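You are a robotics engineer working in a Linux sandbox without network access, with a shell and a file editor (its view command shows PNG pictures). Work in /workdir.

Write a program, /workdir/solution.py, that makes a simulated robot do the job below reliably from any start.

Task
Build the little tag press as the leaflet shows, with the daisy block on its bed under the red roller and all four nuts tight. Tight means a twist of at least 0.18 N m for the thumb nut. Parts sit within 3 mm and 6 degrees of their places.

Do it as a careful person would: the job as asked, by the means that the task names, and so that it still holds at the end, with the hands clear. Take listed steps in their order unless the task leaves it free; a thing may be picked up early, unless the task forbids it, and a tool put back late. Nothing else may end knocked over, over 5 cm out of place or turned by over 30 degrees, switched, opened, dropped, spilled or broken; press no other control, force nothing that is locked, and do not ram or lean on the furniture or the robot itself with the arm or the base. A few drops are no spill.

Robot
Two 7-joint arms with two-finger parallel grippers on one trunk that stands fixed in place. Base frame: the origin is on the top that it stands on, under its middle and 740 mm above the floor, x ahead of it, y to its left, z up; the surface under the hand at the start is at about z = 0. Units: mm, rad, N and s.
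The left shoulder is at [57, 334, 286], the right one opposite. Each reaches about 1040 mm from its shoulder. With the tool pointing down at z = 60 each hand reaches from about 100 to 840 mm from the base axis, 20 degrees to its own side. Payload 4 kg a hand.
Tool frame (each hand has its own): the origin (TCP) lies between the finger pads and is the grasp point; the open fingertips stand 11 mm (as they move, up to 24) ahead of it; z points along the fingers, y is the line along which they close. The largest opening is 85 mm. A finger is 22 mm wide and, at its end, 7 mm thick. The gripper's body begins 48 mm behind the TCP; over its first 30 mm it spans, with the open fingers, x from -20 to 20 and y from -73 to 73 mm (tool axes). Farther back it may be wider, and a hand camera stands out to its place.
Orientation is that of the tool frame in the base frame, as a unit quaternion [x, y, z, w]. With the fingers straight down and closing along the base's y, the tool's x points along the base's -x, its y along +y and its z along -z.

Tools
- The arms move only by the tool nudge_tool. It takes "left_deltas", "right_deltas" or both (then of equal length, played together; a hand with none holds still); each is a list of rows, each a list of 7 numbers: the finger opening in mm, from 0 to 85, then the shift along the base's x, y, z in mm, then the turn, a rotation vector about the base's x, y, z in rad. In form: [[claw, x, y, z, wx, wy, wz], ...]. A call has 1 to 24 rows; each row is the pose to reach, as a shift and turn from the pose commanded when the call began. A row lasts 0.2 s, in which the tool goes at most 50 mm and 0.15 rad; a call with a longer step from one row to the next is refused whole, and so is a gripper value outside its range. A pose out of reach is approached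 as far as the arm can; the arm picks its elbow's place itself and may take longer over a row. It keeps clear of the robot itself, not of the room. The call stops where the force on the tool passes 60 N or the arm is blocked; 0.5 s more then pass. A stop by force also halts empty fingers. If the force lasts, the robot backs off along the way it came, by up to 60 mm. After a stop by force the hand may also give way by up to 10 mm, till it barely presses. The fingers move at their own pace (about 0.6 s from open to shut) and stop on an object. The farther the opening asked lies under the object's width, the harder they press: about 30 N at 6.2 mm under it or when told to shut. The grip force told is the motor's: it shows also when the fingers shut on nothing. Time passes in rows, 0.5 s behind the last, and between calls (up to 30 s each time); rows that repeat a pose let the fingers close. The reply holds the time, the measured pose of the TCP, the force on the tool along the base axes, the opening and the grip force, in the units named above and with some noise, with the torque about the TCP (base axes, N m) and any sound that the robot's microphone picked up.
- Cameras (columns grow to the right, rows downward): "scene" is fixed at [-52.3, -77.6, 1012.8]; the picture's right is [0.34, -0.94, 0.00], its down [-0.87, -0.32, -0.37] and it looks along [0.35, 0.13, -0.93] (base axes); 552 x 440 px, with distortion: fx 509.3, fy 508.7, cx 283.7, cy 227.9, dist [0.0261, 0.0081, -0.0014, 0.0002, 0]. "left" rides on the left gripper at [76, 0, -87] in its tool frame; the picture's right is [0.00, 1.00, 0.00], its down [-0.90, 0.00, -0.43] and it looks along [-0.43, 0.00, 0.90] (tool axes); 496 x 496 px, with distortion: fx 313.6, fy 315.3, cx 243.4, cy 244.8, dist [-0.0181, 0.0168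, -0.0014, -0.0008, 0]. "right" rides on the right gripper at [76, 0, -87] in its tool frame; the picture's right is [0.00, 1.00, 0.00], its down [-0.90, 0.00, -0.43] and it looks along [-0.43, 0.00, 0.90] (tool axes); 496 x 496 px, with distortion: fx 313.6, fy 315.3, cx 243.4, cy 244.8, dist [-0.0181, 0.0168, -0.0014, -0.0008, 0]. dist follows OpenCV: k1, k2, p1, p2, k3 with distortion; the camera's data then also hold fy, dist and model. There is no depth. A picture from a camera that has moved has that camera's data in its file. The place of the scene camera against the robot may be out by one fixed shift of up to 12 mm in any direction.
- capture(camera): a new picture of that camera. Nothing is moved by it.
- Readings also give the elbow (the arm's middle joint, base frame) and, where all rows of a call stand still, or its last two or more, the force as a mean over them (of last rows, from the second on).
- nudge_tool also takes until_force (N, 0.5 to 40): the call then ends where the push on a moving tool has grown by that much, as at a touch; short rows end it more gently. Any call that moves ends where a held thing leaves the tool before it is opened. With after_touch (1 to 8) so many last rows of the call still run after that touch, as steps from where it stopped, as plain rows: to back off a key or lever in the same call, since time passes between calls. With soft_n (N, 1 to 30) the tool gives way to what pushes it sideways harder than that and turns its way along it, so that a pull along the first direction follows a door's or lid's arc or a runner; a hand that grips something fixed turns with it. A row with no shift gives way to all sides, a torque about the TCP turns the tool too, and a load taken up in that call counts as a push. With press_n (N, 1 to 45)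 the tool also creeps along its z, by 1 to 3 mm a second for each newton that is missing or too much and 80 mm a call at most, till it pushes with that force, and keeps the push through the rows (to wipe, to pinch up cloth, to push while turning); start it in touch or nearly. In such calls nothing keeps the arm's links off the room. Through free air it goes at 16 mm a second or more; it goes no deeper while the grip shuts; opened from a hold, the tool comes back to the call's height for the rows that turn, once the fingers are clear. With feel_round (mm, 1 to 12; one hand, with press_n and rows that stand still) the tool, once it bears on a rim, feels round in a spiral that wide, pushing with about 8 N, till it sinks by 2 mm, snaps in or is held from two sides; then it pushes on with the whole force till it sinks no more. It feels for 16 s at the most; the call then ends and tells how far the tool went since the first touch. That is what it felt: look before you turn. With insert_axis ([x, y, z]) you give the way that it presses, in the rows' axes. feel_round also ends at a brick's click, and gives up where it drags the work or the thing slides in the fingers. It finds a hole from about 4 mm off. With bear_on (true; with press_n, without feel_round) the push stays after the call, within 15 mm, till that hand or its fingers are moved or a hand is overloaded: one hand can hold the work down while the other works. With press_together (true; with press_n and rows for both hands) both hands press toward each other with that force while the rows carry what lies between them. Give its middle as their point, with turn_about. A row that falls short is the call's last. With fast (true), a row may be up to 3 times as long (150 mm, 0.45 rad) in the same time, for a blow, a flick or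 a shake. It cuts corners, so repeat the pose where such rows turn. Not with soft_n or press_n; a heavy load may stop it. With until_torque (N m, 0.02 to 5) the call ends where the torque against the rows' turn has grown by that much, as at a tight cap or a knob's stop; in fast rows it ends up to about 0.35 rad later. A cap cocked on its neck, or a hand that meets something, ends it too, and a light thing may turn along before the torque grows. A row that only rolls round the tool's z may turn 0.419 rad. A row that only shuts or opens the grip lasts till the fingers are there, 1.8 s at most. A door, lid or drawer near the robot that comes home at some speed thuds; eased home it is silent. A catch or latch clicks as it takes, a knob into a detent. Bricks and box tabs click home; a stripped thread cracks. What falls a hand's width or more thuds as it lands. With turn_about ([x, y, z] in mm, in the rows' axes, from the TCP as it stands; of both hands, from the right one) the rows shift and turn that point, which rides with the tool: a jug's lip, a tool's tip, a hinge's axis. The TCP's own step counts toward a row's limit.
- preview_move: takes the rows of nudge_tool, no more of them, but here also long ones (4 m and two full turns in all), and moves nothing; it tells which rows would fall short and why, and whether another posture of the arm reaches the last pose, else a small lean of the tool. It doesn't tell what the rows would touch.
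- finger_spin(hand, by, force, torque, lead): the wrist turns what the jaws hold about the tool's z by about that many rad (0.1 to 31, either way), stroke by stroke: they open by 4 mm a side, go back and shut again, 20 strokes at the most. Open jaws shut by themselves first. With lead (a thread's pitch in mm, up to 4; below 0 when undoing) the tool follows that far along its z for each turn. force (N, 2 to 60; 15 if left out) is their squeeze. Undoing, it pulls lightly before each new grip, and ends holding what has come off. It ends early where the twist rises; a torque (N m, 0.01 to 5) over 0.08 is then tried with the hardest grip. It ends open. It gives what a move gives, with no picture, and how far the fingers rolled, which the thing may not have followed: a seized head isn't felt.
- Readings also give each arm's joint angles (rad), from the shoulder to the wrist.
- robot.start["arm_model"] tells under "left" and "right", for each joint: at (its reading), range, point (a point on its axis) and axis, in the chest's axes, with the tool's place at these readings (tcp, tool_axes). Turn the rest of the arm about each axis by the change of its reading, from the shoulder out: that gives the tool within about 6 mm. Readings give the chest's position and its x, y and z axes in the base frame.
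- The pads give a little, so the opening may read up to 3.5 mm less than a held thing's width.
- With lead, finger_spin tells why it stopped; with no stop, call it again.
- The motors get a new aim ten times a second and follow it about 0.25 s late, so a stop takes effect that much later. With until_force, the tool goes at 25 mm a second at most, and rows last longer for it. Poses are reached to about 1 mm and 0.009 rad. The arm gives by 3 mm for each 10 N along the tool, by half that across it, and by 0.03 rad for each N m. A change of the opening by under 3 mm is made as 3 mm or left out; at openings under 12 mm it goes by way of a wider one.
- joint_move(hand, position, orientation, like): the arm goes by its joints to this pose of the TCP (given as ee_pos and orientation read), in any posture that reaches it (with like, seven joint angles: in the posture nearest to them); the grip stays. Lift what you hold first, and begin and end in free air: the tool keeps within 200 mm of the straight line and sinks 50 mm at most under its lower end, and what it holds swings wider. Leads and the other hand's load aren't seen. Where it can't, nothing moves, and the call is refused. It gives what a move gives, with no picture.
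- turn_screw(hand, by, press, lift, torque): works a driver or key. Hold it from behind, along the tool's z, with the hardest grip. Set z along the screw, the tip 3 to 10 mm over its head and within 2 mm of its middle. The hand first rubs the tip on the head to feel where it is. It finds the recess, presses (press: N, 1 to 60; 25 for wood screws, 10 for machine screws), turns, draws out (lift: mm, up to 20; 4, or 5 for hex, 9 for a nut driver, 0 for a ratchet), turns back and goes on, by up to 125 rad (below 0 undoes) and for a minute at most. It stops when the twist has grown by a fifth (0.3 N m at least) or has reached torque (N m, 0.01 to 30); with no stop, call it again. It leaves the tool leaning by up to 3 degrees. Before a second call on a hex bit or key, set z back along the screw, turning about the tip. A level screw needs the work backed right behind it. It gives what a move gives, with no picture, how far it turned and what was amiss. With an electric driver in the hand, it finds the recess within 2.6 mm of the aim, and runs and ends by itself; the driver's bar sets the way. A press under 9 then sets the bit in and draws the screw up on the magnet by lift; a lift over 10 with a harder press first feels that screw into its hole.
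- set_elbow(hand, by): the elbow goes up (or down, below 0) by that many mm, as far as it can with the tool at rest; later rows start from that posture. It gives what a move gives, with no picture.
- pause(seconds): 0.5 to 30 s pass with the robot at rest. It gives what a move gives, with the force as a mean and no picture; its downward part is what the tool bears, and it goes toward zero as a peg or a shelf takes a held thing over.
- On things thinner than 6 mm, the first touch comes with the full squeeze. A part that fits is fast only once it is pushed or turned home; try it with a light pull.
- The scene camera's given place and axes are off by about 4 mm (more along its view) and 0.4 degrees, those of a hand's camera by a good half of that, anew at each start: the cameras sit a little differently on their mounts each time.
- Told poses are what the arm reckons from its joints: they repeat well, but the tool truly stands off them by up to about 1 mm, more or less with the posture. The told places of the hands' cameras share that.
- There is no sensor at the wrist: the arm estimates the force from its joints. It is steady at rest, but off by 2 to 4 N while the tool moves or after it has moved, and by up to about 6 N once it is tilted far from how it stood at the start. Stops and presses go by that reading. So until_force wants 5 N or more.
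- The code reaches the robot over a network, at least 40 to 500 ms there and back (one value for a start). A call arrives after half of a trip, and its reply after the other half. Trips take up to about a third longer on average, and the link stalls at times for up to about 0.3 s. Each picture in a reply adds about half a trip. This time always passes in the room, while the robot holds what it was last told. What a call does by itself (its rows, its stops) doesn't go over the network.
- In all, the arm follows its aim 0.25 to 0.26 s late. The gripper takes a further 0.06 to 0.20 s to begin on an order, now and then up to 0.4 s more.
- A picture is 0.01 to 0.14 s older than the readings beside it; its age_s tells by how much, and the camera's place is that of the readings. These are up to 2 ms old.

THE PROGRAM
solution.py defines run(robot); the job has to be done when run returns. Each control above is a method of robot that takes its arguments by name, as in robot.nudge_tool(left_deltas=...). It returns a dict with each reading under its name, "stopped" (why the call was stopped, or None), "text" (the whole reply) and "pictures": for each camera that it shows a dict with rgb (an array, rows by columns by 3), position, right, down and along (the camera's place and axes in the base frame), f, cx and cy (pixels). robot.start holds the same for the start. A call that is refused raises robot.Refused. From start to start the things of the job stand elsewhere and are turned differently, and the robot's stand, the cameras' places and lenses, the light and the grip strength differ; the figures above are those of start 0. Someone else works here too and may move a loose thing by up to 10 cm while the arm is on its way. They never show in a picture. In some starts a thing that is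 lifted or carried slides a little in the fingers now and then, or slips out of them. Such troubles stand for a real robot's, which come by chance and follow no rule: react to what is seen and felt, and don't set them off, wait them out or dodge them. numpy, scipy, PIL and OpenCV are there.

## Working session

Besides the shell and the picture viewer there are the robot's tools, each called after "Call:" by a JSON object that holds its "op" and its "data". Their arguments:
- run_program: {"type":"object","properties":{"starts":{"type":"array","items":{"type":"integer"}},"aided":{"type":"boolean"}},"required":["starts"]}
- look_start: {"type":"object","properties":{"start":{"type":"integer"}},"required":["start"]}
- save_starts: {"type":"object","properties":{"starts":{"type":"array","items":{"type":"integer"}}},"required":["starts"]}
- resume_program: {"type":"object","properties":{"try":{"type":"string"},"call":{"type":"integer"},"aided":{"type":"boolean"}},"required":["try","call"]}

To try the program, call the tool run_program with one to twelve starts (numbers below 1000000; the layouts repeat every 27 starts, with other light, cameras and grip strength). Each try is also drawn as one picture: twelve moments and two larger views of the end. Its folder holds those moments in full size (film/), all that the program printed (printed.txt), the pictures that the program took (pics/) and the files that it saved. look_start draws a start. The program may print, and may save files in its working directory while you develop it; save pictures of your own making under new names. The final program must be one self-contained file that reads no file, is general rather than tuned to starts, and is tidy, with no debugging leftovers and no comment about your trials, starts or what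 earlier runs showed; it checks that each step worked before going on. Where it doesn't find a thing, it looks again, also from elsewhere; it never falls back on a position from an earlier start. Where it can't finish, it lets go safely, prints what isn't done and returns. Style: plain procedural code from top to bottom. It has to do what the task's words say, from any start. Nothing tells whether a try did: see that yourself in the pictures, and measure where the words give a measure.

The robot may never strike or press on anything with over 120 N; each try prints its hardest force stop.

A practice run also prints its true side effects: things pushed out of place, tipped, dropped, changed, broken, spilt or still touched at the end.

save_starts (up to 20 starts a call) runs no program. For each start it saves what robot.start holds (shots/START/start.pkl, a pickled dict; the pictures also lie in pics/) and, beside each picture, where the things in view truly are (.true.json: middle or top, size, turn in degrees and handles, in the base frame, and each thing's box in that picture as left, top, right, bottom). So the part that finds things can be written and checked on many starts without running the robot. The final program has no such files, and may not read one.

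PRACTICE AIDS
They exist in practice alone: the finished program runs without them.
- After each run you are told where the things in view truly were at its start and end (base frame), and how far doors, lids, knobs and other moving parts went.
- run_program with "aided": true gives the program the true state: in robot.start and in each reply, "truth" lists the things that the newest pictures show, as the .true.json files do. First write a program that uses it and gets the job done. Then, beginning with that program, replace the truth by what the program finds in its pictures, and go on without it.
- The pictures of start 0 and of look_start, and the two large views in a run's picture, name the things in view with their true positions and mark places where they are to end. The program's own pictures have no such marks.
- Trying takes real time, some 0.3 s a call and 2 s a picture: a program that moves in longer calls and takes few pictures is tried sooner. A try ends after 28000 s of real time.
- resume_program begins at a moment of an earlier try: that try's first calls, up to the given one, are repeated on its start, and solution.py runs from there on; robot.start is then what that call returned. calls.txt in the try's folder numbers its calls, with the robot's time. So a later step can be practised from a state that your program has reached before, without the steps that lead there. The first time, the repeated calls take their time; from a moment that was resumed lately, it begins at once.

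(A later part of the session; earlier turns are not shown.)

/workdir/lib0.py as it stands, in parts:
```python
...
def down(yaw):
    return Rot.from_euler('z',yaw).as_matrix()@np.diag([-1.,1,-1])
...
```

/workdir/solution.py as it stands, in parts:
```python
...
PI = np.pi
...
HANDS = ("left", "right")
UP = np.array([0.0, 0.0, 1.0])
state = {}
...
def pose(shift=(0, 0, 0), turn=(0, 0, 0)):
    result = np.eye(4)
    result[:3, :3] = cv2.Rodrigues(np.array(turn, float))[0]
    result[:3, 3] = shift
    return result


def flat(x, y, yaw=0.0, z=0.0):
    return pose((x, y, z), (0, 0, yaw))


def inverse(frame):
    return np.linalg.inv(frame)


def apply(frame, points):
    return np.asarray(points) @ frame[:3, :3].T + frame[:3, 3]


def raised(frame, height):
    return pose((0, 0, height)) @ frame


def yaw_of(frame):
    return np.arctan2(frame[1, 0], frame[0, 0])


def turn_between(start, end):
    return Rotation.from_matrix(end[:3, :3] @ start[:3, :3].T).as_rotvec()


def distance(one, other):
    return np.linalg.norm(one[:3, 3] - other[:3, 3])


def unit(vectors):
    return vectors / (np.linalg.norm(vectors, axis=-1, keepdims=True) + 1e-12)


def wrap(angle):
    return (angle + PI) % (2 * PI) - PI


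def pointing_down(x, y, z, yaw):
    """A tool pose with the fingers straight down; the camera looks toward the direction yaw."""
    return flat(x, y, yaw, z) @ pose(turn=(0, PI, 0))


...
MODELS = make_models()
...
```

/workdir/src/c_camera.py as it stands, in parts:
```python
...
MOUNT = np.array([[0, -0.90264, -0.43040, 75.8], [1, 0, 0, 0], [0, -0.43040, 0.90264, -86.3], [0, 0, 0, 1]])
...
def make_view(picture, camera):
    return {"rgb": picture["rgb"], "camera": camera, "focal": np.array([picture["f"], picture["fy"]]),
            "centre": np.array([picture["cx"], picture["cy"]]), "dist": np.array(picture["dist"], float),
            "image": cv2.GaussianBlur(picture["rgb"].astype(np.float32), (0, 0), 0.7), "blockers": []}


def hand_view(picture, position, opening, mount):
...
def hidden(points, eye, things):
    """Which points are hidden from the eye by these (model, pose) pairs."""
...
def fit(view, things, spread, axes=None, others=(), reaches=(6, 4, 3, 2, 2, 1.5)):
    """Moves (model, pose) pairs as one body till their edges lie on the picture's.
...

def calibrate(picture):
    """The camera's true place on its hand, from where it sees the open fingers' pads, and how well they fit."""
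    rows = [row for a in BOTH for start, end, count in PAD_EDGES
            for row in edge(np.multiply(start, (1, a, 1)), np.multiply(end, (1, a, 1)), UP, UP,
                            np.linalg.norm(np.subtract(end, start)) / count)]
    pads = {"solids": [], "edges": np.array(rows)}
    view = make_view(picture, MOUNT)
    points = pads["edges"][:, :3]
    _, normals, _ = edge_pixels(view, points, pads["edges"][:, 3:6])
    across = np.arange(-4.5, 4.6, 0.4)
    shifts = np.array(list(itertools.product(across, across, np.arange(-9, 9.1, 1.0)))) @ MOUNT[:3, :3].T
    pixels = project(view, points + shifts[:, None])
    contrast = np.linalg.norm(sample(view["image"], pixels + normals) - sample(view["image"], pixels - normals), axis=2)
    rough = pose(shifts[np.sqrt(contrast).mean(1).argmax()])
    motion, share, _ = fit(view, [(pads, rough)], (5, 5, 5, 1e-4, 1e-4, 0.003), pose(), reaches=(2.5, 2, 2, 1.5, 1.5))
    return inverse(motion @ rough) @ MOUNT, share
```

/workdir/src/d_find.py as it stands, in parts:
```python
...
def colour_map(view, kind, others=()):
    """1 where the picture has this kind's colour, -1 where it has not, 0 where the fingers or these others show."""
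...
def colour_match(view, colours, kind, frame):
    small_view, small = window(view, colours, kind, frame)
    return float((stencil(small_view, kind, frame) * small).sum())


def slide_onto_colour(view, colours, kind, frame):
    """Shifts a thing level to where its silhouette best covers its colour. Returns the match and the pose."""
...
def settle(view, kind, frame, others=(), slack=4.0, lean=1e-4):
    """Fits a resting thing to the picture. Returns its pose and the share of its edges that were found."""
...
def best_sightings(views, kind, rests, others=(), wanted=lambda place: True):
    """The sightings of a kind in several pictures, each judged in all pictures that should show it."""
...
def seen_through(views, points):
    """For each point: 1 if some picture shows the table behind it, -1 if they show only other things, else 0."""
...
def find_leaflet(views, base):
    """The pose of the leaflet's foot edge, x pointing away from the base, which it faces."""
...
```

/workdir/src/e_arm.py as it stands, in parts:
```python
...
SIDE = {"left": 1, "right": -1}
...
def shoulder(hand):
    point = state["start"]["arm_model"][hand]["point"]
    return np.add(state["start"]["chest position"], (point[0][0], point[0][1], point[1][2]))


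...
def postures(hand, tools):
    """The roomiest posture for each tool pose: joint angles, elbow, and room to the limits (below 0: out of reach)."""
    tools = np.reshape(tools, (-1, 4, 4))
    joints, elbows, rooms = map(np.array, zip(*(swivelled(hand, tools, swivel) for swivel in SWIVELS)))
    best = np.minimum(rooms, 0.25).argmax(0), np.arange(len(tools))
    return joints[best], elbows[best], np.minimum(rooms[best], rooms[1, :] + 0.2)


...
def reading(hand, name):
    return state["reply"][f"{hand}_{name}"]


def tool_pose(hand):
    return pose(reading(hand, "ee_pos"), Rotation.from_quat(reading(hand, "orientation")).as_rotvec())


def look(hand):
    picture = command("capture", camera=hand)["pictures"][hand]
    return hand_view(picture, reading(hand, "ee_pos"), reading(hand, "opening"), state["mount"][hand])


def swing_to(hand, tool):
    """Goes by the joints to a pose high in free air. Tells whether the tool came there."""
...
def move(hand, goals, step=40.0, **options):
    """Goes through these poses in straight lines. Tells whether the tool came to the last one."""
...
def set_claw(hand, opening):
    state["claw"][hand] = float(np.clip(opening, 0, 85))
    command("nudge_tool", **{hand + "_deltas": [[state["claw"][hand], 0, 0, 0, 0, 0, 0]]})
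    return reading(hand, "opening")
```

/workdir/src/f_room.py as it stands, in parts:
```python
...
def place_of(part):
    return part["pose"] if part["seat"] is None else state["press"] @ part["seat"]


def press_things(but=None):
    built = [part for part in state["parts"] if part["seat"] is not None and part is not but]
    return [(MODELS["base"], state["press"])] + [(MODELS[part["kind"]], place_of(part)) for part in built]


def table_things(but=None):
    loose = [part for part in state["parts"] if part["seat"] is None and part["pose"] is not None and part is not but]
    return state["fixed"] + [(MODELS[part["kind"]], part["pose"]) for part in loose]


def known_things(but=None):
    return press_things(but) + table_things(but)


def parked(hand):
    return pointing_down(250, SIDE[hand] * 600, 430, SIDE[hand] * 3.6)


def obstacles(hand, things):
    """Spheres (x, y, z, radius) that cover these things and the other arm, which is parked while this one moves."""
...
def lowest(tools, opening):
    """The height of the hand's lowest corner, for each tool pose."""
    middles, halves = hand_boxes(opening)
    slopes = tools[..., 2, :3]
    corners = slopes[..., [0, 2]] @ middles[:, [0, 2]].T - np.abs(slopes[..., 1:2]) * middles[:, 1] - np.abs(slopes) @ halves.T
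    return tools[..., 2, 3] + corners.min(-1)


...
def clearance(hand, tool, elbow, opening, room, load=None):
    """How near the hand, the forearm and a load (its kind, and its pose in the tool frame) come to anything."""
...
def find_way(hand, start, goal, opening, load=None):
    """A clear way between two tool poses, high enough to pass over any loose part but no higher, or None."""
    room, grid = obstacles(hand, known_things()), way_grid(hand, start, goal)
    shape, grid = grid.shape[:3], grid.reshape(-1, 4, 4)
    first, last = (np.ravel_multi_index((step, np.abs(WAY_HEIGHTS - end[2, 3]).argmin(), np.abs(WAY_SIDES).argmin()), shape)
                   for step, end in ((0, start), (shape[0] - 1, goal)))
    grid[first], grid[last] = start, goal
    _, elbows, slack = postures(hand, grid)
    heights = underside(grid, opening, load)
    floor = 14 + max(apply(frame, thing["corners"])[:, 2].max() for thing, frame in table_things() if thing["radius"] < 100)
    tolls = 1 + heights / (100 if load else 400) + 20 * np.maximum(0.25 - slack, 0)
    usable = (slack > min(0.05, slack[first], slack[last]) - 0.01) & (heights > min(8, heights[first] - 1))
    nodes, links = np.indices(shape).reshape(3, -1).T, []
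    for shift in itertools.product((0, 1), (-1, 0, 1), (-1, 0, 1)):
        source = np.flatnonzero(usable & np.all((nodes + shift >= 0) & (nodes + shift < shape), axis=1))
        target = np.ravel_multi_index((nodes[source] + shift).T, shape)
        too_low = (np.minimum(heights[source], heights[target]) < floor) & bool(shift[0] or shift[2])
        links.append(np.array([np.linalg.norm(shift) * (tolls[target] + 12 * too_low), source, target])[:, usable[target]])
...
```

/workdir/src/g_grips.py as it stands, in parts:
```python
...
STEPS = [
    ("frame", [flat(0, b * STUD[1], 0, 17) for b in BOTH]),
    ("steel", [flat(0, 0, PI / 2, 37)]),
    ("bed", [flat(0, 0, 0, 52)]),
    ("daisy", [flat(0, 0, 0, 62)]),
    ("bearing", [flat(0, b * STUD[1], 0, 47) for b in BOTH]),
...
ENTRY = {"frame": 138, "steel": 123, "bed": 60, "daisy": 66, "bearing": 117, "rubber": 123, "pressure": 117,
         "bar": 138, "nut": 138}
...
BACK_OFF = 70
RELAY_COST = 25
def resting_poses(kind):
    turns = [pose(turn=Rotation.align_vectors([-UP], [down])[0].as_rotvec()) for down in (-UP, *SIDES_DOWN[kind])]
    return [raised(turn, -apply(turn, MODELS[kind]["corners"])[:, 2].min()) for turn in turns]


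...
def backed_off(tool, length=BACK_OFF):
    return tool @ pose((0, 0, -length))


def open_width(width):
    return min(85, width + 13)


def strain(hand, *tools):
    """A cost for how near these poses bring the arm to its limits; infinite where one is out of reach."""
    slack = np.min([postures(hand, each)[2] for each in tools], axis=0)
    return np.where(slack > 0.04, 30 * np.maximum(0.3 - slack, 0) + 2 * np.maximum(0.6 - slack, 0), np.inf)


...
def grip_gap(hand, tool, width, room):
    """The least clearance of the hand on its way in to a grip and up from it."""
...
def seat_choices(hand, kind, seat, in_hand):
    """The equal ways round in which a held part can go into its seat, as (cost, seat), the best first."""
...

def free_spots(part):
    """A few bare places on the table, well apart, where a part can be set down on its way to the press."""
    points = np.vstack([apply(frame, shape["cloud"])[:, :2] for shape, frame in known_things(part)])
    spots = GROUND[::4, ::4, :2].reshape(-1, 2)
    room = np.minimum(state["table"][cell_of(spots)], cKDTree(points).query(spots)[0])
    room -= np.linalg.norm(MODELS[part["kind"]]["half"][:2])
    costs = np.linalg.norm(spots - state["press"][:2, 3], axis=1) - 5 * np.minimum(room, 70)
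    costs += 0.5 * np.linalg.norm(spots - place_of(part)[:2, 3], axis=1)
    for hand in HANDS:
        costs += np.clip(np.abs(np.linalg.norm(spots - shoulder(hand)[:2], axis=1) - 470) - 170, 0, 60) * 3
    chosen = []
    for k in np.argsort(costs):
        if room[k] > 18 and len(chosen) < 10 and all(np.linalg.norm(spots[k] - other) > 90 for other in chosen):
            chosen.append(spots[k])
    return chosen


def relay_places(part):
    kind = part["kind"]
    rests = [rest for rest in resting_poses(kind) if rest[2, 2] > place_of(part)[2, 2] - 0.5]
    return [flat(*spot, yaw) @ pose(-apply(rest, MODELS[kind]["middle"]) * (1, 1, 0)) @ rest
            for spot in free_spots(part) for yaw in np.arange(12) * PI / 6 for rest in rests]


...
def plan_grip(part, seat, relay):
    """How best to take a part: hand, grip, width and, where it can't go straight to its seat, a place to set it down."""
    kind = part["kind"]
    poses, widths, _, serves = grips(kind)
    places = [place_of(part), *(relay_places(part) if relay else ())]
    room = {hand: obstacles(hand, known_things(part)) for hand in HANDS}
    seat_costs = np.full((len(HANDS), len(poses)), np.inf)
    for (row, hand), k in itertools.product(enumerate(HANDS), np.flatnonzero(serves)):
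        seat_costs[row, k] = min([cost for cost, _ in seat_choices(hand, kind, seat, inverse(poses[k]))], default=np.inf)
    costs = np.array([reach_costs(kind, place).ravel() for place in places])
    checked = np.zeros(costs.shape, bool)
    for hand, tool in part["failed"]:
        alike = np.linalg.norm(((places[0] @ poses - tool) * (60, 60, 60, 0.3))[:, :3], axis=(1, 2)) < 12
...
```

```bash
cd /workdir; cat > src/h_search.py <<'EOF'
# ---------------------------------------------------------------- getting about and looking round

KIT = {"frame": 2, "rubber": 1, "steel": 1, "bed": 1, "daisy": 1, "bearing": 2, "nut": 4, "pressure": 2, "bar": 2}
ON_REST = {"steel": 21, "rubber": 22}
LOOKOUTS = [(330, 120, 430, 3.14), (520, 60, 400, -0.2), (600, 330, 380, 0.1), (330, 400, 430, 0.2)]
SURE = 0.31


def holding():
    """Whether the fingers still have their load; shut on nothing, they close all the way."""
    return state["load"] is not None and reading(state["hand"], "opening") > 8


def follow(hand, goal):
    opening = round(reading(hand, "opening") if state["load"] else state["claw"][hand])
    way = find_way(hand, tool_pose(hand), goal, opening, state["load"])
    note("way", hand, way and len(way), way and max(tool[2, 3] for tool in way))  #DEV
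    return way is not None and move(hand, way[1:])


def aloft(hand, tool):
    """An easy pose high above this one."""
    root = shoulder(hand)[:2]
    offset = tool[:2, 3] - root
    upright = Rotation.align_vectors([-UP], [tool[:3, 2]])[0].as_matrix() @ tool[:3, :3]
    place = root + unit(offset) * np.clip(np.linalg.norm(offset), 300, 560)
    return pointing_down(*place, 410, yaw_of(upright) + PI)


def travel(hand, goal):
    """Takes a hand, and what it holds, to a pose by a clear way. Tells whether it came there."""
    if hand != state["hand"]:
        if not travel(state["hand"], parked(state["hand"])):
            raise RuntimeError("one arm can't make way for the other")
        state["hand"] = hand
    if follow(hand, goal):
        note("elbow", np.array(reading(hand, "elbow")) - postures(hand, goal)[1][0], np.array(reading(hand, "joint angles")))  #DEV
        return True
    if state["load"] and not holding():
        return False
    note("by the joints")  #DEV
    return follow(hand, aloft(hand, tool_pose(hand))) and swing_to(hand, aloft(hand, goal)) and follow(hand, goal)


def scenery(but=None):
    """The known things that can hide others from a camera."""
    held = [(MODELS[state["load"][0]], tool_pose(state["hand"]) @ state["load"][1])] if state["load"] else []
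    return [thing for thing in known_things(but) if thing[0] is not MODELS["easels"]] + held


def viewpoints(point, away, seen_from):
    """Hands and tool poses whose camera looks at a point from that far, the best first."""
    choices = []
    for hand in [state["hand"]] if state["load"] else HANDS:
        room = obstacles(hand, known_things())
        for yaw, lean in itertools.product(np.arange(12) * PI / 6, (0, -0.3, 0.3)):
            tool = pointing_down(0, 0, 0, yaw) @ pose(turn=(0, lean, 0))
            sight = tool[:3, :3] @ unit(MOUNT[:3, 2] - 0.12 * MOUNT[:3, 1])
            eye = point - away * sight
            tool[:3, 3] = eye - tool[:3, :3] @ MOUNT[:3, 3]
            cost = strain(hand, tool)[0] + 4 * (hand != state["hand"]) + 3 * abs(lean)
            cost += np.linalg.norm(turn_between(tool_pose(hand), tool))
            cost += sum(12 * max(0, 1 - np.linalg.norm(eye - other) / (0.7 * away)) for other in seen_from)
            if np.isfinite(cost) and clearance(hand, tool, postures(hand, tool)[1][0], 85, room, state["load"]) > 20:
                choices.append((cost + 6 * hidden(point[None] + 15 * UP, eye, scenery())[0], hand, tool))
    return [choice[1:] for choice in sorted(choices, key=lambda choice: choice[0])]


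def look_at(point, away, count, earlier=()):
    """Pictures of a place, each from a side that the others don't show."""
    views = []
    for _ in range(count):
        for hand, tool in viewpoints(np.asarray(point, float), away, [view["camera"][:3, 3] for view in [*earlier, *views]])[:3]:
            if not state["load"]:
                state["claw"][hand] = 85
            if travel(hand, tool):
                views.append(look(hand))
                break
    return views


def survey():
    """Pictures of the whole table from both hands, which begin high up and end parked."""
    views = []
    for hand in HANDS[::-1]:
        for tool in [*(pointing_down(x, SIDE[hand] * y, z, SIDE[hand] * yaw) for x, y, z, yaw in LOOKOUTS), parked(hand)]:
            if swing_to(hand, tool):
                views.append(look(hand))
        if distance(tool_pose(hand), parked(hand)) > 15:
            raise RuntimeError("an arm can't be parked")
    return views


def in_reach(place):
    return -60 < place[0] < 1000 and abs(place[1]) < 720


def before_leaflet(place):
    ahead, aside, _ = apply(inverse(state["leaflet"]), place)
    return in_reach(place) and (ahead < 0 or ahead < 260 and abs(aside) > 210)


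def first_look():
    """Measures the cameras on their hands, and finds the base, the leaflet and the parts."""
    for hand in HANDS:
        move(hand, [raised(tool_pose(hand), 400 - tool_pose(hand)[2, 3])])
    if not swing_to("left", parked("left")):
        raise RuntimeError("an arm can't be parked")
    views = survey()
    for hand in HANDS:
        own = [view for view in views if view["hand"] == hand]
        mounts = [mount for mount, _ in sorted((calibrate(view) for view in own), key=lambda entry: -entry[1])[:3]]
        state["mount"][hand] = min(mounts, key=lambda mount: sum(distance(mount, other) for other in mounts))
        note("mount", hand, [mount[:3, 3].round(2).tolist() for mount in mounts])  #DEV
        for view in own:
            view["camera"] = view["tool"] @ state["mount"][hand]
    bases = best_sightings(views, "base", [np.eye(4)], wanted=in_reach)
    if not bases:
        raise RuntimeError("the base isn't to be seen")
    state["press"] = bases[0][1]
    state["leaflet"] = find_leaflet(views, state["press"])
    state["fixed"] = [(MODELS["leaflet"], state["leaflet"]), (MODELS["easels"], state["leaflet"]), (MODELS["stand"], pose())]
    for kind, count in KIT.items():
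        rests = [pose((0, 0, ON_REST.get(kind, 0)))]
        found = best_sightings(views, kind, rests, scenery(), before_leaflet)
        note("found", kind, [(round(merit, 2), vec(frame)[[0, 1, 5]].round().tolist()) for merit, frame in found[:count + 1]])  #DEV
        places = [frame for merit, frame in found if merit > 0.7 * SURE] + [None] * count
        state["parts"] += [{"kind": kind, "pose": frame, "seat": None, "failed": []} for frame in places[:count]]
    rollers = [part["pose"] for part in state["parts"] if part["kind"] in ON_REST and part["pose"] is not None]
    if len(rollers) == 2 and distance(*rollers) < 80:
        state["fixed"].append((MODELS["rest"], flat(*np.mean(rollers, 0)[:2, 3], yaw_of(rollers[0]))))
    map_table(views)


def map_table(views):
    """Notes for each place how far the table, bare but for the parts, reaches round it."""
    bare = seen_through(views, GROUND) > 0
    for part in state["parts"]:
        if part["pose"] is not None:
            bare |= np.linalg.norm(GROUND[..., :2] - part["pose"][:2, 3], axis=2) < MODELS[part["kind"]]["radius"] + 10
    bare &= apply(inverse(state["leaflet"]), GROUND)[..., 0] < 200
    state["table"] = CELL * cv2.distanceTransform(np.pad(cv2.medianBlur(np.uint8(bare), 5), 1), cv2.DIST_L2, 5)[1:-1, 1:-1]


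def confirm(view, part):
    """Measures a loose part again. Tells whether the picture shows it where it was thought to be."""
    kind, others = part["kind"], scenery(part)
    colours = colour_map(view, kind, others)
    guesses = [part["pose"], slide_onto_colour(view, colours, kind, part["pose"])[1]]
    frame, share = max((settle(view, kind, guess, others, 3) for guess in guesses), key=lambda entry: entry[1])
    frame, share = settle(view, kind, frame, others, 1.5)
    match = colour_match(view, colours, kind, frame)
    note("confirm", kind, vec(inverse(part["pose"]) @ frame), share, match)  #DEV
    keep("confirm", view, [(kind, frame)])  #DEV
    if share < 0.5 or match < 0.2:
        return False
    part["pose"] = frame
    return True


def hunt(part, near):
    """Looks for a part that isn't where it was: round a place first, then over the whole table."""
    kind, views = part["kind"], []
    part["pose"] = None
    rests = resting_poses(kind) + [pose((0, 0, ON_REST[kind]))] * (kind in ON_REST)
    for stage in range(4):
        if near is not None and stage < 2:
            views += look_at((*near[:2], 0), 300 + 100 * stage, 2, views)
        elif stage == 2:
            state["claw"].update(left=85, right=85)
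            views += survey() if travel(state["hand"], parked(state["hand"])) else []
        elif stage == 3:
            views += look_at(state["press"][:3, 3], 380, 4)
        found = best_sightings(views, kind, rests, scenery(), before_leaflet)
        note("hunt", kind, stage, [(round(merit, 2), vec(frame).round().tolist()) for merit, frame in found[:3]])  #DEV
        for merit, frame in found[:2]:
            if merit > 0.5 * SURE:
                close = look_at(frame[:3, 3], 200, 2)
                again = best_sightings(close, kind, rests, scenery(), lambda place: np.linalg.norm(place - frame[:3, 3]) < 90)
                note("close", [(round(merit, 2), vec(frame).round().tolist()) for merit, frame in again[:3]])  #DEV
                if again and again[0][0] > SURE:
                    part["pose"] = again[0][1]
                    return
    raise RuntimeError(f"a {NAMES[kind]} can't be found")


def measure_press(view, slack=3.0):
    """Measures the press again. Tells whether the picture shows it where it was thought to be."""
    things = press_things()
    others = [thing for thing in scenery() if not any(thing[0] is shape for shape, _ in things)]
    motion, share, count = fit(view, things, (slack, slack, 0.1, 1e-4, 1e-4, slack / 100), others=others)
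    note("press", vec(inverse(state["press"]) @ motion @ state["press"]), share, count)  #DEV
    if share > 0.4:
        moved = motion @ state["press"]
        state["press"] = flat(*moved[:2, 3], yaw_of(moved))
    return share > 0.4


def find_press():
    """Looks for the press where it isn't found in its place."""
    views, old = [], state["press"]
    for _ in range(3):
        views += look_at(old[:3, 3], 400, 1, views)
        for _, frame in best_sightings(views, "base", [np.eye(4)], wanted=before_leaflet)[:3]:
            state["press"] = frame if abs(wrap(yaw_of(frame) - yaw_of(old))) < PI / 2 else frame @ flat(0, 0, PI)
            if measure_press(views[-1], 5):
                return
        state["press"] = old
    raise RuntimeError("the press can't be found")


EOF
cat > src/i_work.py <<'EOF'
# ---------------------------------------------------------------- handling the parts

NAMES = {"frame": "side frame", "steel": "steel roller", "bed": "press bed", "daisy": "daisy block",
         "bearing": "bearing block", "rubber": "rubber roller", "pressure": "pressure block", "bar": "bridge bar",
         "nut": "thumb nut"}

# How far above its seat a part is let go: the fingers on a pressure block meet the roller, a nut meets the thread.
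LET_GO = {"pressure": 3.5, "nut": 5}


def load_pose():
    return tool_pose(state["hand"]) @ state["load"][1]


def tool_for(place):
    """The tool pose that brings the load to this place."""
    return place @ inverse(state["load"][1])


def measure_load(view):
    """Measures how the load sits in the fingers. Tells whether the picture shows it."""
    kind, in_hand = state["load"]
    tool, others = view["tool"], scenery()[:-1]

    def fitted(slide, spread):
        frame = tool @ slide @ in_hand
        motion, share, _ = fit(view, [(MODELS[kind], frame)], spread, tool, others)
        return share, inverse(tool) @ motion @ frame

    firm = fitted(pose(), (1.5, 0.5, 0.15, 0.01, 0.015, 0.02))
    slides = [pose()]
    if firm[0] < 0.7:
        slides = [pose((x, 0, z), (0, turn, 0)) for x in (0, -5, 5) for z in (0, 5, 10) for turn in (0, -0.15, 0.15)]
    loose = max((fitted(slide, (3, 0.5, 3, 0.01, 0.1, 0.02)) for slide in slides), key=lambda entry: entry[0])
    slid = loose[1] @ inverse(firm[1])
    changed = np.linalg.norm(slid[:3, 3]) > 2.2 or np.linalg.norm(turn_between(pose(), slid)) > 0.04
    share, in_hand = loose if changed and loose[0] > firm[0] else firm
    note("load", kind, vec(firm[1] @ inverse(state["load"][1])), firm[0], vec(slid), loose[0], "SLID" * (in_hand is loose[1]))  #DEV
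    keep("load", view, [(kind, tool @ in_hand)])  #DEV
    if share > 0.35:
        state["load"] = kind, in_hand
    return share > 0.35


def take(plan):
    """Grips a part as planned and lifts it. Tells whether it is in the fingers."""
    part, hand, grip, width = plan["part"], plan["hand"], plan["grip"], plan["width"]
    planned = part["pose"] @ grip
    state["claw"][hand] = open_width(width)
    if not travel(hand, backed_off(planned)):
        part["failed"].append((hand, planned))
        return False
    if not confirm(look(hand), part):
        hunt(part, part["pose"][:3, 3])
        return False
    goal = part["pose"] @ grip
    if distance(goal, planned) > 6 or np.linalg.norm(turn_between(planned, goal)) > 0.15:
        return False
    move(hand, [backed_off(goal, 45), goal], step=5, until_force=10)
    off = inverse(tool_pose(hand)) @ goal
    note("at grip", vec(off), np.array(reading(hand, "ft_force")))  #DEV
    if np.linalg.norm(off[:3, 3]) > 3 or not -4 < set_claw(hand, 0) - width < 3:
        note("bad grip", reading(hand, "opening"))  #DEV
        part["failed"].append((hand, goal))
        set_claw(hand, open_width(width))
        move(hand, [backed_off(tool_pose(hand))], step=15)
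        return False
    state["load"] = part["kind"], pose(off[:3, 3] * (1, 0, 1), turn_between(pose(), off) * Y) @ inverse(grip)
    part["origin"], part["pose"] = part["pose"], None
    move(hand, [raised(goal, 30)], step=10)
    return True


def let_go(hand):
    """Opens a little, draws back and opens wider."""
    width = reading(hand, "opening")
    set_claw(hand, width + 8)
    state["load"] = None
    move(hand, [backed_off(tool_pose(hand), 18)], step=8)
    state["claw"][hand] = open_width(width)
    move(hand, [backed_off(tool_pose(hand), BACK_OFF - 18)], step=25)


def set_down(hand, part, place):
    """Stands the load on the table. Tells whether it is there."""
    if not travel(hand, raised(tool_for(place), 30)):
        return False
    measure_load(look(hand))
    goal = raised(tool_for(place), max(0, 0.5 - lowest(tool_for(place), round(reading(hand, "opening")))))
    if move(hand, [raised(goal, 6)], step=5, until_force=10):
        move(hand, [raised(goal, -1)], step=1.5, until_force=6)
    if not holding():
        return False
    note("set down", vec(inverse(place) @ load_pose()))  #DEV
    if load_pose()[2, 3] - place[2, 3] > 6 + distance(goal, tool_for(place)):
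        move(hand, [raised(goal, 40)], step=15)
        return False
    let_go(hand)
    part["pose"] = place
    return True


def put_away(hand, part):
    """Frees the hand of its load: back where it came from or, failing that, on another bare place."""
    room, width = obstacles(hand, known_things()), round(reading(hand, "opening"))
    places = [part["origin"], *relay_places(part, part["origin"])]
    tools = np.array([tool_for(place) for place in places])
    costs = strain(hand, tools, backed_off(tools), raised(tools, 40)) + 10 * (1 + tools[:, 2, 2])
    tries = 0
    for k in np.argsort(costs + 0.01 * np.arange(len(places))):
        if tries < 4 and holding() and np.isfinite(costs[k]) and grip_gap(hand, tools[k], width, room) > 2:
            tries += 1
            set_down(hand, part, places[k])
    if holding():
        raise RuntimeError(f"a {NAMES[part['kind']]} can't be set down")


def hover(hand, seat, height):
    """Holds the load that high over its seat and measures both. Tells whether the picture shows them."""
    move(hand, [raised(tool_for(state["press"] @ seat), height)], step=5, until_force=14)
    if not holding():
        return False
    view = look(hand)
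    shown = measure_load(view) and measure_press(view)
    note("hover", vec(inverse(state["press"] @ seat) @ load_pose()))  #DEV
    return shown


def insert(hand, kind, seat):
    """Lowers the load into its seat. Tells whether it got all the way down."""
    entry, stop = ENTRY[kind] - seat[2, 3], LET_GO.get(kind, 0)
    for aside in (0, 0, 1.2, -1.2):
        if not (hover(hand, seat, entry + 16) and hover(hand, seat, entry + 9)):
            return False
        goal = tool_for(state["press"] @ seat) @ pose((aside, 0, 0))
        stages = [(entry + 3, 3, 10), (max(entry - 8, stop + 2), 2, 7), (min(entry - 8, 8), 5, 10)]
        stages = stages[:2 + (entry > 17 + stop)] + [(3.5 if kind == "pressure" else stop - 3, 1.5, 6)]
        all(move(hand, [raised(goal, height)], step=step, until_force=force) for height, step, force in stages)
        if not holding():
            return False
        left = load_pose()[2, 3] - seat[2, 3] - stop
        note("down", vec(inverse(state["press"] @ seat) @ load_pose()), np.array(reading(hand, "ft_force")))  #DEV
        if left < 2.5:
            return True
        move(hand, [raised(tool_pose(hand), entry + 16 - stop - left)], step=8)
    return False


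def screw_down(hand, seat):
    """Spins the nut on this stud till it is tight. Tells whether it is."""
    for _ in range(6):
        reply = command("finger_spin", hand=hand, by=31, force=15, torque=0.25, lead=1.0)
        note("spin", extras(reply), vec(inverse(state["press"] @ seat) @ tool_pose(hand)))  #DEV
        if reply["stopped"]:
            return "twist" in reply["stopped"]
    return False


def in_seat(view, part, seat):
    """How far a part stands above its seat, or None where the picture doesn't show it there."""
    kind, place = part["kind"], state["press"] @ seat
    tries = []
    for height in (0, 4, 8):
        spread = (0.6, 0.6, 2, 0.02, 0.02, 1e-4 if kind == "nut" else 0.02)
        motion, share, count = fit(view, [(MODELS[kind], raised(place, height))], spread, place, scenery(part))
        tries.append((share * min(1, count / 25), motion @ raised(place, height)))
    share, frame = max(tries, key=lambda entry: entry[0])
    note("in seat", kind, vec(inverse(place) @ frame), share)  #DEV
    keep("seat", view, [(kind, frame)])  #DEV
    return frame[2, 3] - place[2, 3] if share > 0.4 else None


def build_in(hand, part, seat):
    """Carries the load to the press and leaves it in its seat. Tells whether the hand has done with it."""
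    kind = part["kind"]
    for _ in range(3):
        choices = seat_choices(hand, kind, seat, state["load"][1])
        if not choices:
            return False
        seat = choices[0][1]
        if not travel(hand, raised(tool_for(state["press"] @ seat), max(ENTRY[kind], 130) + 25 - seat[2, 3])):
            return False
        view = look(hand)
        if not measure_load(view):
            return False
        if measure_press(view):
            break
        find_press()
    else:
        return False
    if not insert(hand, kind, seat):
        return False
    if kind == "nut":
        width = reading(hand, "opening")
        set_claw(hand, width + 8)
        upright = pointing_down(*(state["press"] @ seat)[:2, 3], tool_pose(hand)[2, 3], yaw_of(tool_pose(hand)) + PI)
        move(hand, [upright], step=1)
        part["tight"] = screw_down(hand, seat)
    let_go(hand)
    part["seat"] = seat
    move(hand, [raised(tool_pose(hand), max(0, 205 - tool_pose(hand)[2, 3]))])
    view = look(hand)
    measure_press(view)
    in_seat(view, part, seat)
    return True


def choose(kind, seat):
    """The easiest plan to bring one of the loose parts of this kind nearer to its seat."""
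    loose = [part for part in state["parts"] if part["kind"] == kind and part["seat"] is None]
    if all(part["pose"] is None for part in loose):
        hunt(loose[0], None)
    plans = []
    for relay in (False, True):
        if min((plan["cost"] for plan in plans), default=np.inf) > RELAY_COST:
            plans += [plan for part in loose if part["pose"] is not None and (plan := plan_grip(part, seat, relay))]
    if not plans:
        raise RuntimeError(f"no hand can take a {NAMES[kind]}")
    return min(plans, key=lambda plan: plan["cost"])


def install(kind, seat):
    """Puts one part of this kind into this seat."""
    for _ in range(14):
        plan = choose(kind, seat)
        part, hand = plan["part"], plan["hand"]
        note("== plan", kind, hand, plan["cost"], vec(part["pose"]), vec(plan["grip"]), plan["relay"] is not None and vec(plan["relay"]))  #DEV
        if not take(plan):
            continue
        if holding() and measure_load(look(hand)):
            if plan["relay"] is not None:
                set_down(hand, part, plan["relay"])
            elif build_in(hand, part, seat):
                return
        if holding():
            put_away(hand, part)
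        if state["load"]:
            near = load_pose()[:3, 3]
            state["load"] = None
            hunt(part, near)
    raise RuntimeError(f"a {NAMES[kind]} won't go into its place")


def run(robot):
    state.update(robot=robot, start=robot.start, reply=robot.start, hand="left", load=None, parts=[], fixed=[],
                 claw={hand: 85.0 for hand in HANDS}, mount={hand: MOUNT for hand in HANDS})
    try:
        if not resumed():  #DEV
            first_look()
        for kind, seats in STEPS:
            for seat in seats:
                if checkpoint(kind, seat): continue  #DEV
                install(kind, seat)
        print("The press is built.")
    except RuntimeError as reason:
        print("Not done:", reason)
    travel(state["hand"], parked(state["hand"]))
EOF
cat > src/z_dev.py <<'EOF'


import pickle, time, traceback, base64, zlib
LOG = open('log.txt', 'w')
DEV = {'calls': 0, 'truth': [], 'views': open('views.pkl', 'wb'), 'n': 0}
KIND = {'tag press base': 'base', 'side frame': 'frame', 'bearing block': 'bearing', 'pressure block': 'pressure', 'bridge bar': 'bar', 'steel roller': 'steel', 'rubber roller': 'rubber', 'press bed': 'bed', 'daisy relief block': 'daisy', 'thumb nut': 'nut'}
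np.set_printoptions(suppress=True, linewidth=200)
def note(*a): print(f"{DEV['calls']:4d} {state['reply']['t']:6.0f}", *[np.round(x, 2) if isinstance(x, (float, np.floating, np.ndarray)) else x for x in a], file=LOG, flush=True)
def vec(m): return np.r_[m[:3, 3], np.degrees(Rotation.from_matrix(m[:3, :3]).as_rotvec())]
def extras(r): return {k: v for k, v in r.items() if not k.startswith(('left_', 'right_', 'chest', 'truth', 'text', 'pictures', 't'))}
def keep(tag, view, things):
    pickle.dump(dict(tag=tag, call=view.get('call'), things=things, press=state.get('press'), load=state['load'], parts=[dict(p) for p in state['parts']]), DEV['views']); DEV['views'].flush()
_command, _look, _run = command, look, run
def command(name, **a):
    r = _command(name, **a)
    DEV['calls'] += 1
    if 'truth' in r and name == 'capture':
        for t in r['truth']:
            k = KIND.get(t['name'], t['name'])
            key = (k, tuple(t['centre']), t.get('yaw'))
            held = state['load'] and state['load'][0] == k and np.linalg.norm(np.subtract(t['centre'], load_pose()[:3, 3])) < 90
            if not held and not any(o[0] == k and np.abs(np.subtract(o[1], key[1])).max() < 1.5 for o in DEV['truth']):
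                DEV['truth'].append(key); note('   TRUTH', *key, t.get('size'))
    if r.get('sounds') or r.get('sound'): note('   SOUND', r.get('sounds') or r.get('sound'))
    return r
def look(hand):
    v = _look(hand); v['call'] = DEV['calls']
    pickle.dump(dict(tag='view', call=v['call'], view={k: x for k, x in v.items() if k not in ('image', 'rgb', 'blockers')}), DEV['views']); DEV['views'].flush()
    return v
def pack():
    s = {k: v for k, v in state.items() if k not in ('robot', 'reply', 'fixed', 'start', 'table')}
    s['start'] = {k: state['start'][k] for k in ('arm_model', 'chest position')}
    s['fixed'] = [([k for k in MODELS if MODELS[k] is m][0], f) for m, f in state['fixed']]
    s['table'] = np.uint8(np.minimum(state['table'], 250))
    return zlib.compress(pickle.dumps((s, DEV['calls'], DEV['n'])))
def resumed():
    if not RESUME: return False
    s, DEV['calls'], DEV['skip'] = pickle.loads(zlib.decompress(base64.b64decode(RESUME)))
    s['fixed'] = [(MODELS[k], f) for k, f in s['fixed']]; s['table'] = np.float32(s['table'])
    state.update(s); command('pause', seconds=0.5)
    return True
def checkpoint(kind, seat):
    DEV['n'] += 1
    if DEV['n'] < DEV.get('skip', 0) or DEV['n'] > LAST: return True
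    note('######## step', DEV['n'], kind, 'cpu', round(time.process_time()))
    open(f"state{DEV['n']}_{DEV['calls']}.bin", 'wb').write(pack())
    return False
def run(robot):
    try: _run(robot)
    except Exception: note(traceback.format_exc()); print(traceback.format_exc()[-400:])
    note('end')
EOF
cat > build.py <<'EOF'
"""python build.py final | dev [last=N] [resume=path]"""
import sys,glob,base64,re
opt=dict(a.split('=') for a in sys.argv[2:])
text=''.join(open(f).read() for f in sorted(glob.glob('src/[a-y]_*.py')))
if sys.argv[1]=='final':
    text=text.replace('''        if not resumed():  #DEV\n            first_look()''','''        first_look()''')
    text=''.join(l for l in text.splitlines(True) if '#DEV' not in l)
else:
    text+=open('src/z_dev.py').read()+f"LAST={opt.get('last',99)}\nRESUME={base64.b64encode(open(opt['resume'],'rb').read()) if 'resume' in opt else None}\n"+opt.get('extra','')
compile(text,'solution.py','exec')
open(opt.get('out','solution.py'),'w').write(text.rstrip()+'\n')
print(len(text.splitlines()),'lines')
EOF
python - <<'EOF'
import re
def sub(f,a,b):
    s=open(f).read(); assert a in s,(f,a); open(f,'w').write(s.replace(a,b))
sub('src/c_camera.py','''def calibrate(picture):''','''def calibrate(view):''')
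sub('src/c_camera.py','''    view = make_view(picture, MOUNT)
''','''    view = {**view, "camera": MOUNT, "blockers": []}
''')
sub('src/e_arm.py','''    return hand_view(picture, reading(hand, "ee_pos"), reading(hand, "opening"), state["mount"][hand])''','''    return {**hand_view(picture, reading(hand, "ee_pos"), reading(hand, "opening"), state["mount"][hand]), "hand": hand}''')
sub('src/g_grips.py','def free_spots(part):','def free_spots(part, place):')
sub('src/g_grips.py','spots - place_of(part)[:2, 3]','spots - place[:2, 3]')
sub('src/g_grips.py','def relay_places(part):','def relay_places(part, place):')
sub('src/g_grips.py','rest[2, 2] > place_of(part)[2, 2] - 0.5','rest[2, 2] > place[2, 2] - 0.5')
sub('src/g_grips.py','for spot in free_spots(part) for','for spot in free_spots(part, place) for')
sub('src/g_grips.py','*(relay_places(part) if relay','*(relay_places(part, place_of(part)) if relay')
sub('src/f_room.py','''floor = 14 + max(apply(frame, thing["corners"])[:, 2].max() for thing, frame in table_things() if thing["radius"] < 100)''','''floor = 14 + max([30] + [apply(frame, thing["corners"])[:, 2].max() for thing, frame in table_things()
                             if thing["radius"] < 100])''')
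sub('src/h_search.py','rests = resting_poses(kind) + [pose((0, 0, ON_REST[kind]))] * (kind in ON_REST)','rests = resting_poses(kind) + ([pose((0, 0, ON_REST[kind]))] if kind in ON_REST else [])')
EOF
python build.py dev last=4; which pyflakes ruff flake8 pylint
```

```text
1620 lineswhich: no pyflakes in (/usr/local/sbin:/usr/local/bin:/usr/sbin:/usr/bin:/sbin:/bin)
which: no ruff in (/usr/local/sbin:/usr/local/bin:/usr/sbin:/usr/bin:/sbin:/bin)
which: no flake8 in (/usr/local/sbin:/usr/local/bin:/usr/sbin:/usr/bin:/sbin:/bin)
which: no pylint in (/usr/local/sbin:/usr/local/bin:/usr/sbin:/usr/bin:/sbin:/bin)
```

```bash
cd /workdir; cat > sub.py <<'EOF'
def sub(f,a,b):
    f='src/'+f if not f.startswith('src/') else f
    import glob
    f=glob.glob(f+'*')[0]
    s=open(f).read(); assert s.count(a)==1,(f,s.count(a),a); open(f,'w').write(s.replace(a,b))
EOF
python - <<'EOF'
from sub import sub
sub('h_','''def scenery(but=None):
    """The known things that can hide others from a camera."""
    held = [(MODELS[state["load"][0]], tool_pose(state["hand"]) @ state["load"][1])] if state["load"] else []
    return [thing for thing in known_things(but) if thing[0] is not MODELS["easels"]] + held
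''','''def scenery(but=None):
    """The known things that can hide others from a camera: the press first, the load last."""
    held = [(MODELS[state["load"][0]], load_pose())] if state["load"] else []
    return [thing for thing in known_things(but) if thing[0] is not MODELS["easels"]] + held
''')
sub('h_','''    others = [thing for thing in scenery() if not any(thing[0] is shape for shape, _ in things)]
    motion, share, count = fit(view, things, (slack, slack, 0.1, 1e-4, 1e-4, slack / 100), others=others)''','''    spread = (slack, slack, 0.1, 1e-4, 1e-4, slack / 100)
    motion, share, count = fit(view, things, spread, others=scenery()[len(things):])''')
sub('i_','''def load_pose():
    return tool_pose(state["hand"]) @ state["load"][1]


''','')
sub('h_','''def follow(hand, goal):''','''def load_pose():
    return tool_pose(state["hand"]) @ state["load"][1]


def follow(hand, goal):''')
EOF
cat > lint.py <<'EOF'
import ast,sys,builtins,symtable,collections
src=open(sys.argv[1] if len(sys.argv)>1 else 'solution.py').read()
top=symtable.symtable(src,'s','exec');defined={s.get_name() for s in top.get_symbols() if s.is_assigned() or s.is_imported()}|set(dir(builtins))
used=collections.Counter(n.id for n in ast.walk(ast.parse(src)) if isinstance(n,ast.Name) and isinstance(n.ctx,ast.Load))
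def walk(t):
    for s in t.get_symbols():
        if s.is_global() and s.is_referenced() and s.get_name() not in defined: print('undefined',s.get_name(),'in',t.get_name())
        if t.get_type()=='function' and s.is_local() and not s.is_referenced() and not s.is_parameter() and s.get_name()!='_' and not any(s.get_name() in [x.get_name() for x in c.get_symbols()] for c in t.get_children()): print('unused local',s.get_name(),t.get_name())
    for c in t.get_children(): walk(c)
walk(top)
print('unused:',[s.get_name() for s in top.get_symbols() if (s.is_assigned() or s.is_imported()) and not used[s.get_name()]])
print('long:',[i+1 for i,l in enumerate(src.splitlines()) if len(l)>120][:40])
EOF
python build.py final out=/tmp/final.py; python lint.py /tmp/final.py; python build.py dev last=4
```

```text
1543 lines
unused local rest edge
unused local cap ring
unused local petal make_models
unused local centred sightings
unused local turn between
unused local shift between
unused local attitude between
unused local root clearance
unused local room seat_choices
unused local rests relay_places
unused local count measure_press
unused local relay choose
unused: []
long: [543, 692, 697, 788, 834, 850, 864, 918, 1064, 1071, 1172, 1185, 1220, 1239, 1273]
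1620 lines
```

Call:
{"op": "run_program", "data": {"starts": [0,20,23], "aided": true}}

```text
start 0: the program ran to its end; ended at 284 s after 123 calls; force stops 0; side effects: none; picture: runs/014_start0/film.png
truly, at the start (base frame, mm): tag press base middle [347.0, 102.0, 69.0], turned 113.0 degrees; side frame middle [350.0, 307.0, 50.0], turned -23.0 degrees; bearing block middle [198.0, 91.0, 25.0], turned -158.0 degrees; pressure block middle [186.0, 169.0, 9.0], turned -26.0 degrees; bridge bar middle [257.0, 292.0, 5.0], turned 86.0 degrees; side frame middle [133.0, -73.0, 50.0], turned 35.0 degrees; bearing block middle [427.0, -102.0, 25.0], turned -63.0 degrees; pressure block middle [266.0, -298.0, 9.0], turned 25.0 degrees; bridge bar middle [138.0, -207.0, 5.0], turned 72.0 degrees; steel roller middle [273.0, 428.0, 21.0], turned -89.0 degrees; rubber roller middle [272.0, 496.0, 22.0], turned -89.0 degrees; press bed middle [344.0, -180.0, 7.0], turned -83.0 degrees; daisy relief block middle [566.0, -200.0, 9.0], turned 84.0 degrees; thumb nut middle [240.0, -84.0, 8.0], turned 52.0 degrees; thumb nut middle [146.0, -2.0, 8.0], turned -93.0 degrees; thumb nut middle [151.0, -298.0, 8.0], turned -28.0 degrees
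truly, at the end (base frame, mm): tag press base middle [347.0, 102.0, 69.0], turned 113.0 degrees; side frame middle [302.0, 82.0, 67.0], turned 113.0 degrees; bearing block middle [198.0, 91.0, 25.0], turned -158.0 degrees; pressure block middle [186.0, 169.0, 9.0], turned -26.0 degrees; bridge bar middle [257.0, 292.0, 5.0], turned 86.0 degrees; side frame middle [394.0, 121.0, 67.0], turned -67.0 degrees; bearing block middle [427.0, -102.0, 25.0], turned -63.0 degrees; pressure block middle [266.0, -298.0, 9.0], turned 25.0 degrees; bridge bar middle [138.0, -207.0, 5.0], turned 72.0 degrees; steel roller middle [348.0, 102.0, 37.0], turned -67.0 degrees; rubber roller middle [272.0, 496.0, 22.0], turned -89.0 degrees; press bed middle [347.0, 102.0, 59.0], turned -67.0 degrees; daisy relief block middle [566.0, -200.0, 9.0], turned 84.0 degrees; thumb nut middle [240.0, -84.0, 8.0], turned 52.0 degrees; thumb nut middle [146.0, -2.0, 8.0], turned -93.0 degrees; thumb nut middle [151.0, -298.0, 8.0], turned -28.0 degrees
The press is built.

start 20: the program ran to its end; ended at 350 s after 108 calls; force stops 5, the hardest at 91 N; side effects: none; picture: runs/014_start20/film.png
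truly, at the start (base frame, mm): tag press base middle [353.0, 64.0, 69.0], turned -105.0 degrees; side frame middle [520.0, 298.0, 50.0], turned 83.0 degrees; bearing block middle [177.0, 67.0, 25.0], turned -24.0 degrees; pressure block middle [213.0, -39.0, 9.0], turned -164.0 degrees; bridge bar middle [183.0, 139.0, 5.0], turned -6.0 degrees; side frame middle [294.0, -178.0, 50.0], turned -3.0 degrees; bearing block middle [249.0, -233.0, 25.0], turned 140.0 degrees; pressure block middle [103.0, -78.0, 9.0], turned 20.0 degrees; steel roller middle [286.0, 316.0, 21.0], turned -107.0 degrees; rubber roller middle [306.0, 381.0, 22.0], turned -107.0 degrees; press bed middle [382.0, -360.0, 7.0], turned -85.0 degrees; daisy relief block middle [499.0, -370.0, 9.0], turned -100.0 degrees; thumb nut middle [167.0, 18.0, 8.0], turned -85.0 degrees; thumb nut middle [415.0, -129.0, 8.0], turned 38.0 degrees; thumb nut middle [289.0, -458.0, 8.0], turned -171.0 degrees; thumb nut middle [306.0, -406.0, 8.0], turned -27.0 degrees
truly, at the end (base frame, mm): tag press base middle [353.0, 64.0, 69.0], turned -105.0 degrees; side frame middle [520.0, 298.0, 50.0], turned 83.0 degrees; bearing block middle [177.0, 67.0, 25.0], turned -24.0 degrees; pressure block middle [213.0, -39.0, 9.0], turned -164.0 degrees; bridge bar middle [183.0, 139.0, 5.0], turned -6.0 degrees; bearing block middle [249.0, -233.0, 25.0], turned 140.0 degrees; pressure block middle [103.0, -78.0, 9.0], turned 20.0 degrees; bridge bar middle [190.0, -280.0, 5.0], turned -170.0 degrees; steel roller middle [286.0, 316.0, 21.0], turned -107.0 degrees; rubber roller middle [306.0, 381.0, 22.0], turned -107.0 degrees; press bed middle [382.0, -360.0, 7.0], turned -85.0 degrees; daisy relief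 block middle [499.0, -370.0, 9.0], turned -100.0 degrees; thumb nut middle [167.0, 18.0, 8.0], turned -85.0 degrees; thumb nut middle [289.0, -458.0, 8.0], turned -171.0 degrees; thumb nut middle [306.0, -406.0, 8.0], turned -27.0 degrees; tea tin middle [277.0, -730.0, 32.0], turned -90.0 degrees
Not done: a side frame can't be found

start 23: the program ran to its end; ended at 358 s after 122 calls; force stops 0; side effects: none; picture: runs/014_start23/film.png
truly, at the start (base frame, mm): tag press base middle [357.0, 95.0, 69.0], turned 90.0 degrees; side frame middle [127.0, 196.0, 50.0], turned -114.0 degrees; bearing block middle [444.0, 368.0, 25.0], turned 62.0 degrees; pressure block middle [347.0, 227.0, 9.0], turned -178.0 degrees; bridge bar middle [378.0, 534.0, 5.0], turned 168.0 degrees; side frame middle [210.0, -163.0, 50.0], turned -62.0 degrees; bearing block middle [362.0, -361.0, 25.0], turned -75.0 degrees; pressure block middle [491.0, -191.0, 9.0], turned 76.0 degrees; bridge bar middle [373.0, 307.0, 5.0], turned 173.0 degrees; steel roller middle [306.0, 395.0, 21.0], turned -95.0 degrees; rubber roller middle [312.0, 463.0, 22.0], turned -95.0 degrees; press bed middle [390.0, -150.0, 7.0], turned 112.0 degrees; daisy relief block middle [581.0, -190.0, 9.0], turned 20.0 degrees; thumb nut middle [137.0, -63.0, 8.0], turned 135.0 degrees; thumb nut middle [373.0, -288.0, 8.0], turned 21.0 degrees; thumb nut middle [566.0, -349.0, 8.0], turned -113.0 degrees
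truly, at the end (base frame, mm): tag press base middle [357.0, 95.0, 69.0], turned 90.0 degrees; side frame middle [307.0, 95.0, 67.0], turned -90.0 degrees; bearing block middle [444.0, 368.0, 25.0], turned 62.0 degrees; bridge bar middle [378.0, 534.0, 5.0], turned 168.0 degrees; side frame middle [407.0, 94.0, 67.0], turned -90.0 degrees; bearing block middle [362.0, -361.0, 25.0], turned -75.0 degrees; pressure block middle [491.0, -191.0, 9.0], turned 76.0 degrees; bridge bar middle [373.0, 307.0, 5.0], turned 173.0 degrees; steel roller middle [306.0, 395.0, 21.0], turned -95.0 degrees; rubber roller middle [312.0, 463.0, 22.0], turned -95.0 degrees; press bed middle [390.0, -150.0, 7.0], turned 112.0 degrees; daisy relief block middle [581.0, -190.0, 9.0], turned 20.0 degrees; thumb nut middle [137.0, -63.0, 8.0], turned 135.0 degrees; thumb nut middle [373.0, -288.0, 8.0], turned 21.0 degrees; thumb nut middle [165.0, -276.0, 8.0], turned -156.0 degrees; tea tin middle [277.0, -630.0, 32.0], turned -90.0 degrees
Not done: a steel roller can't be found
```

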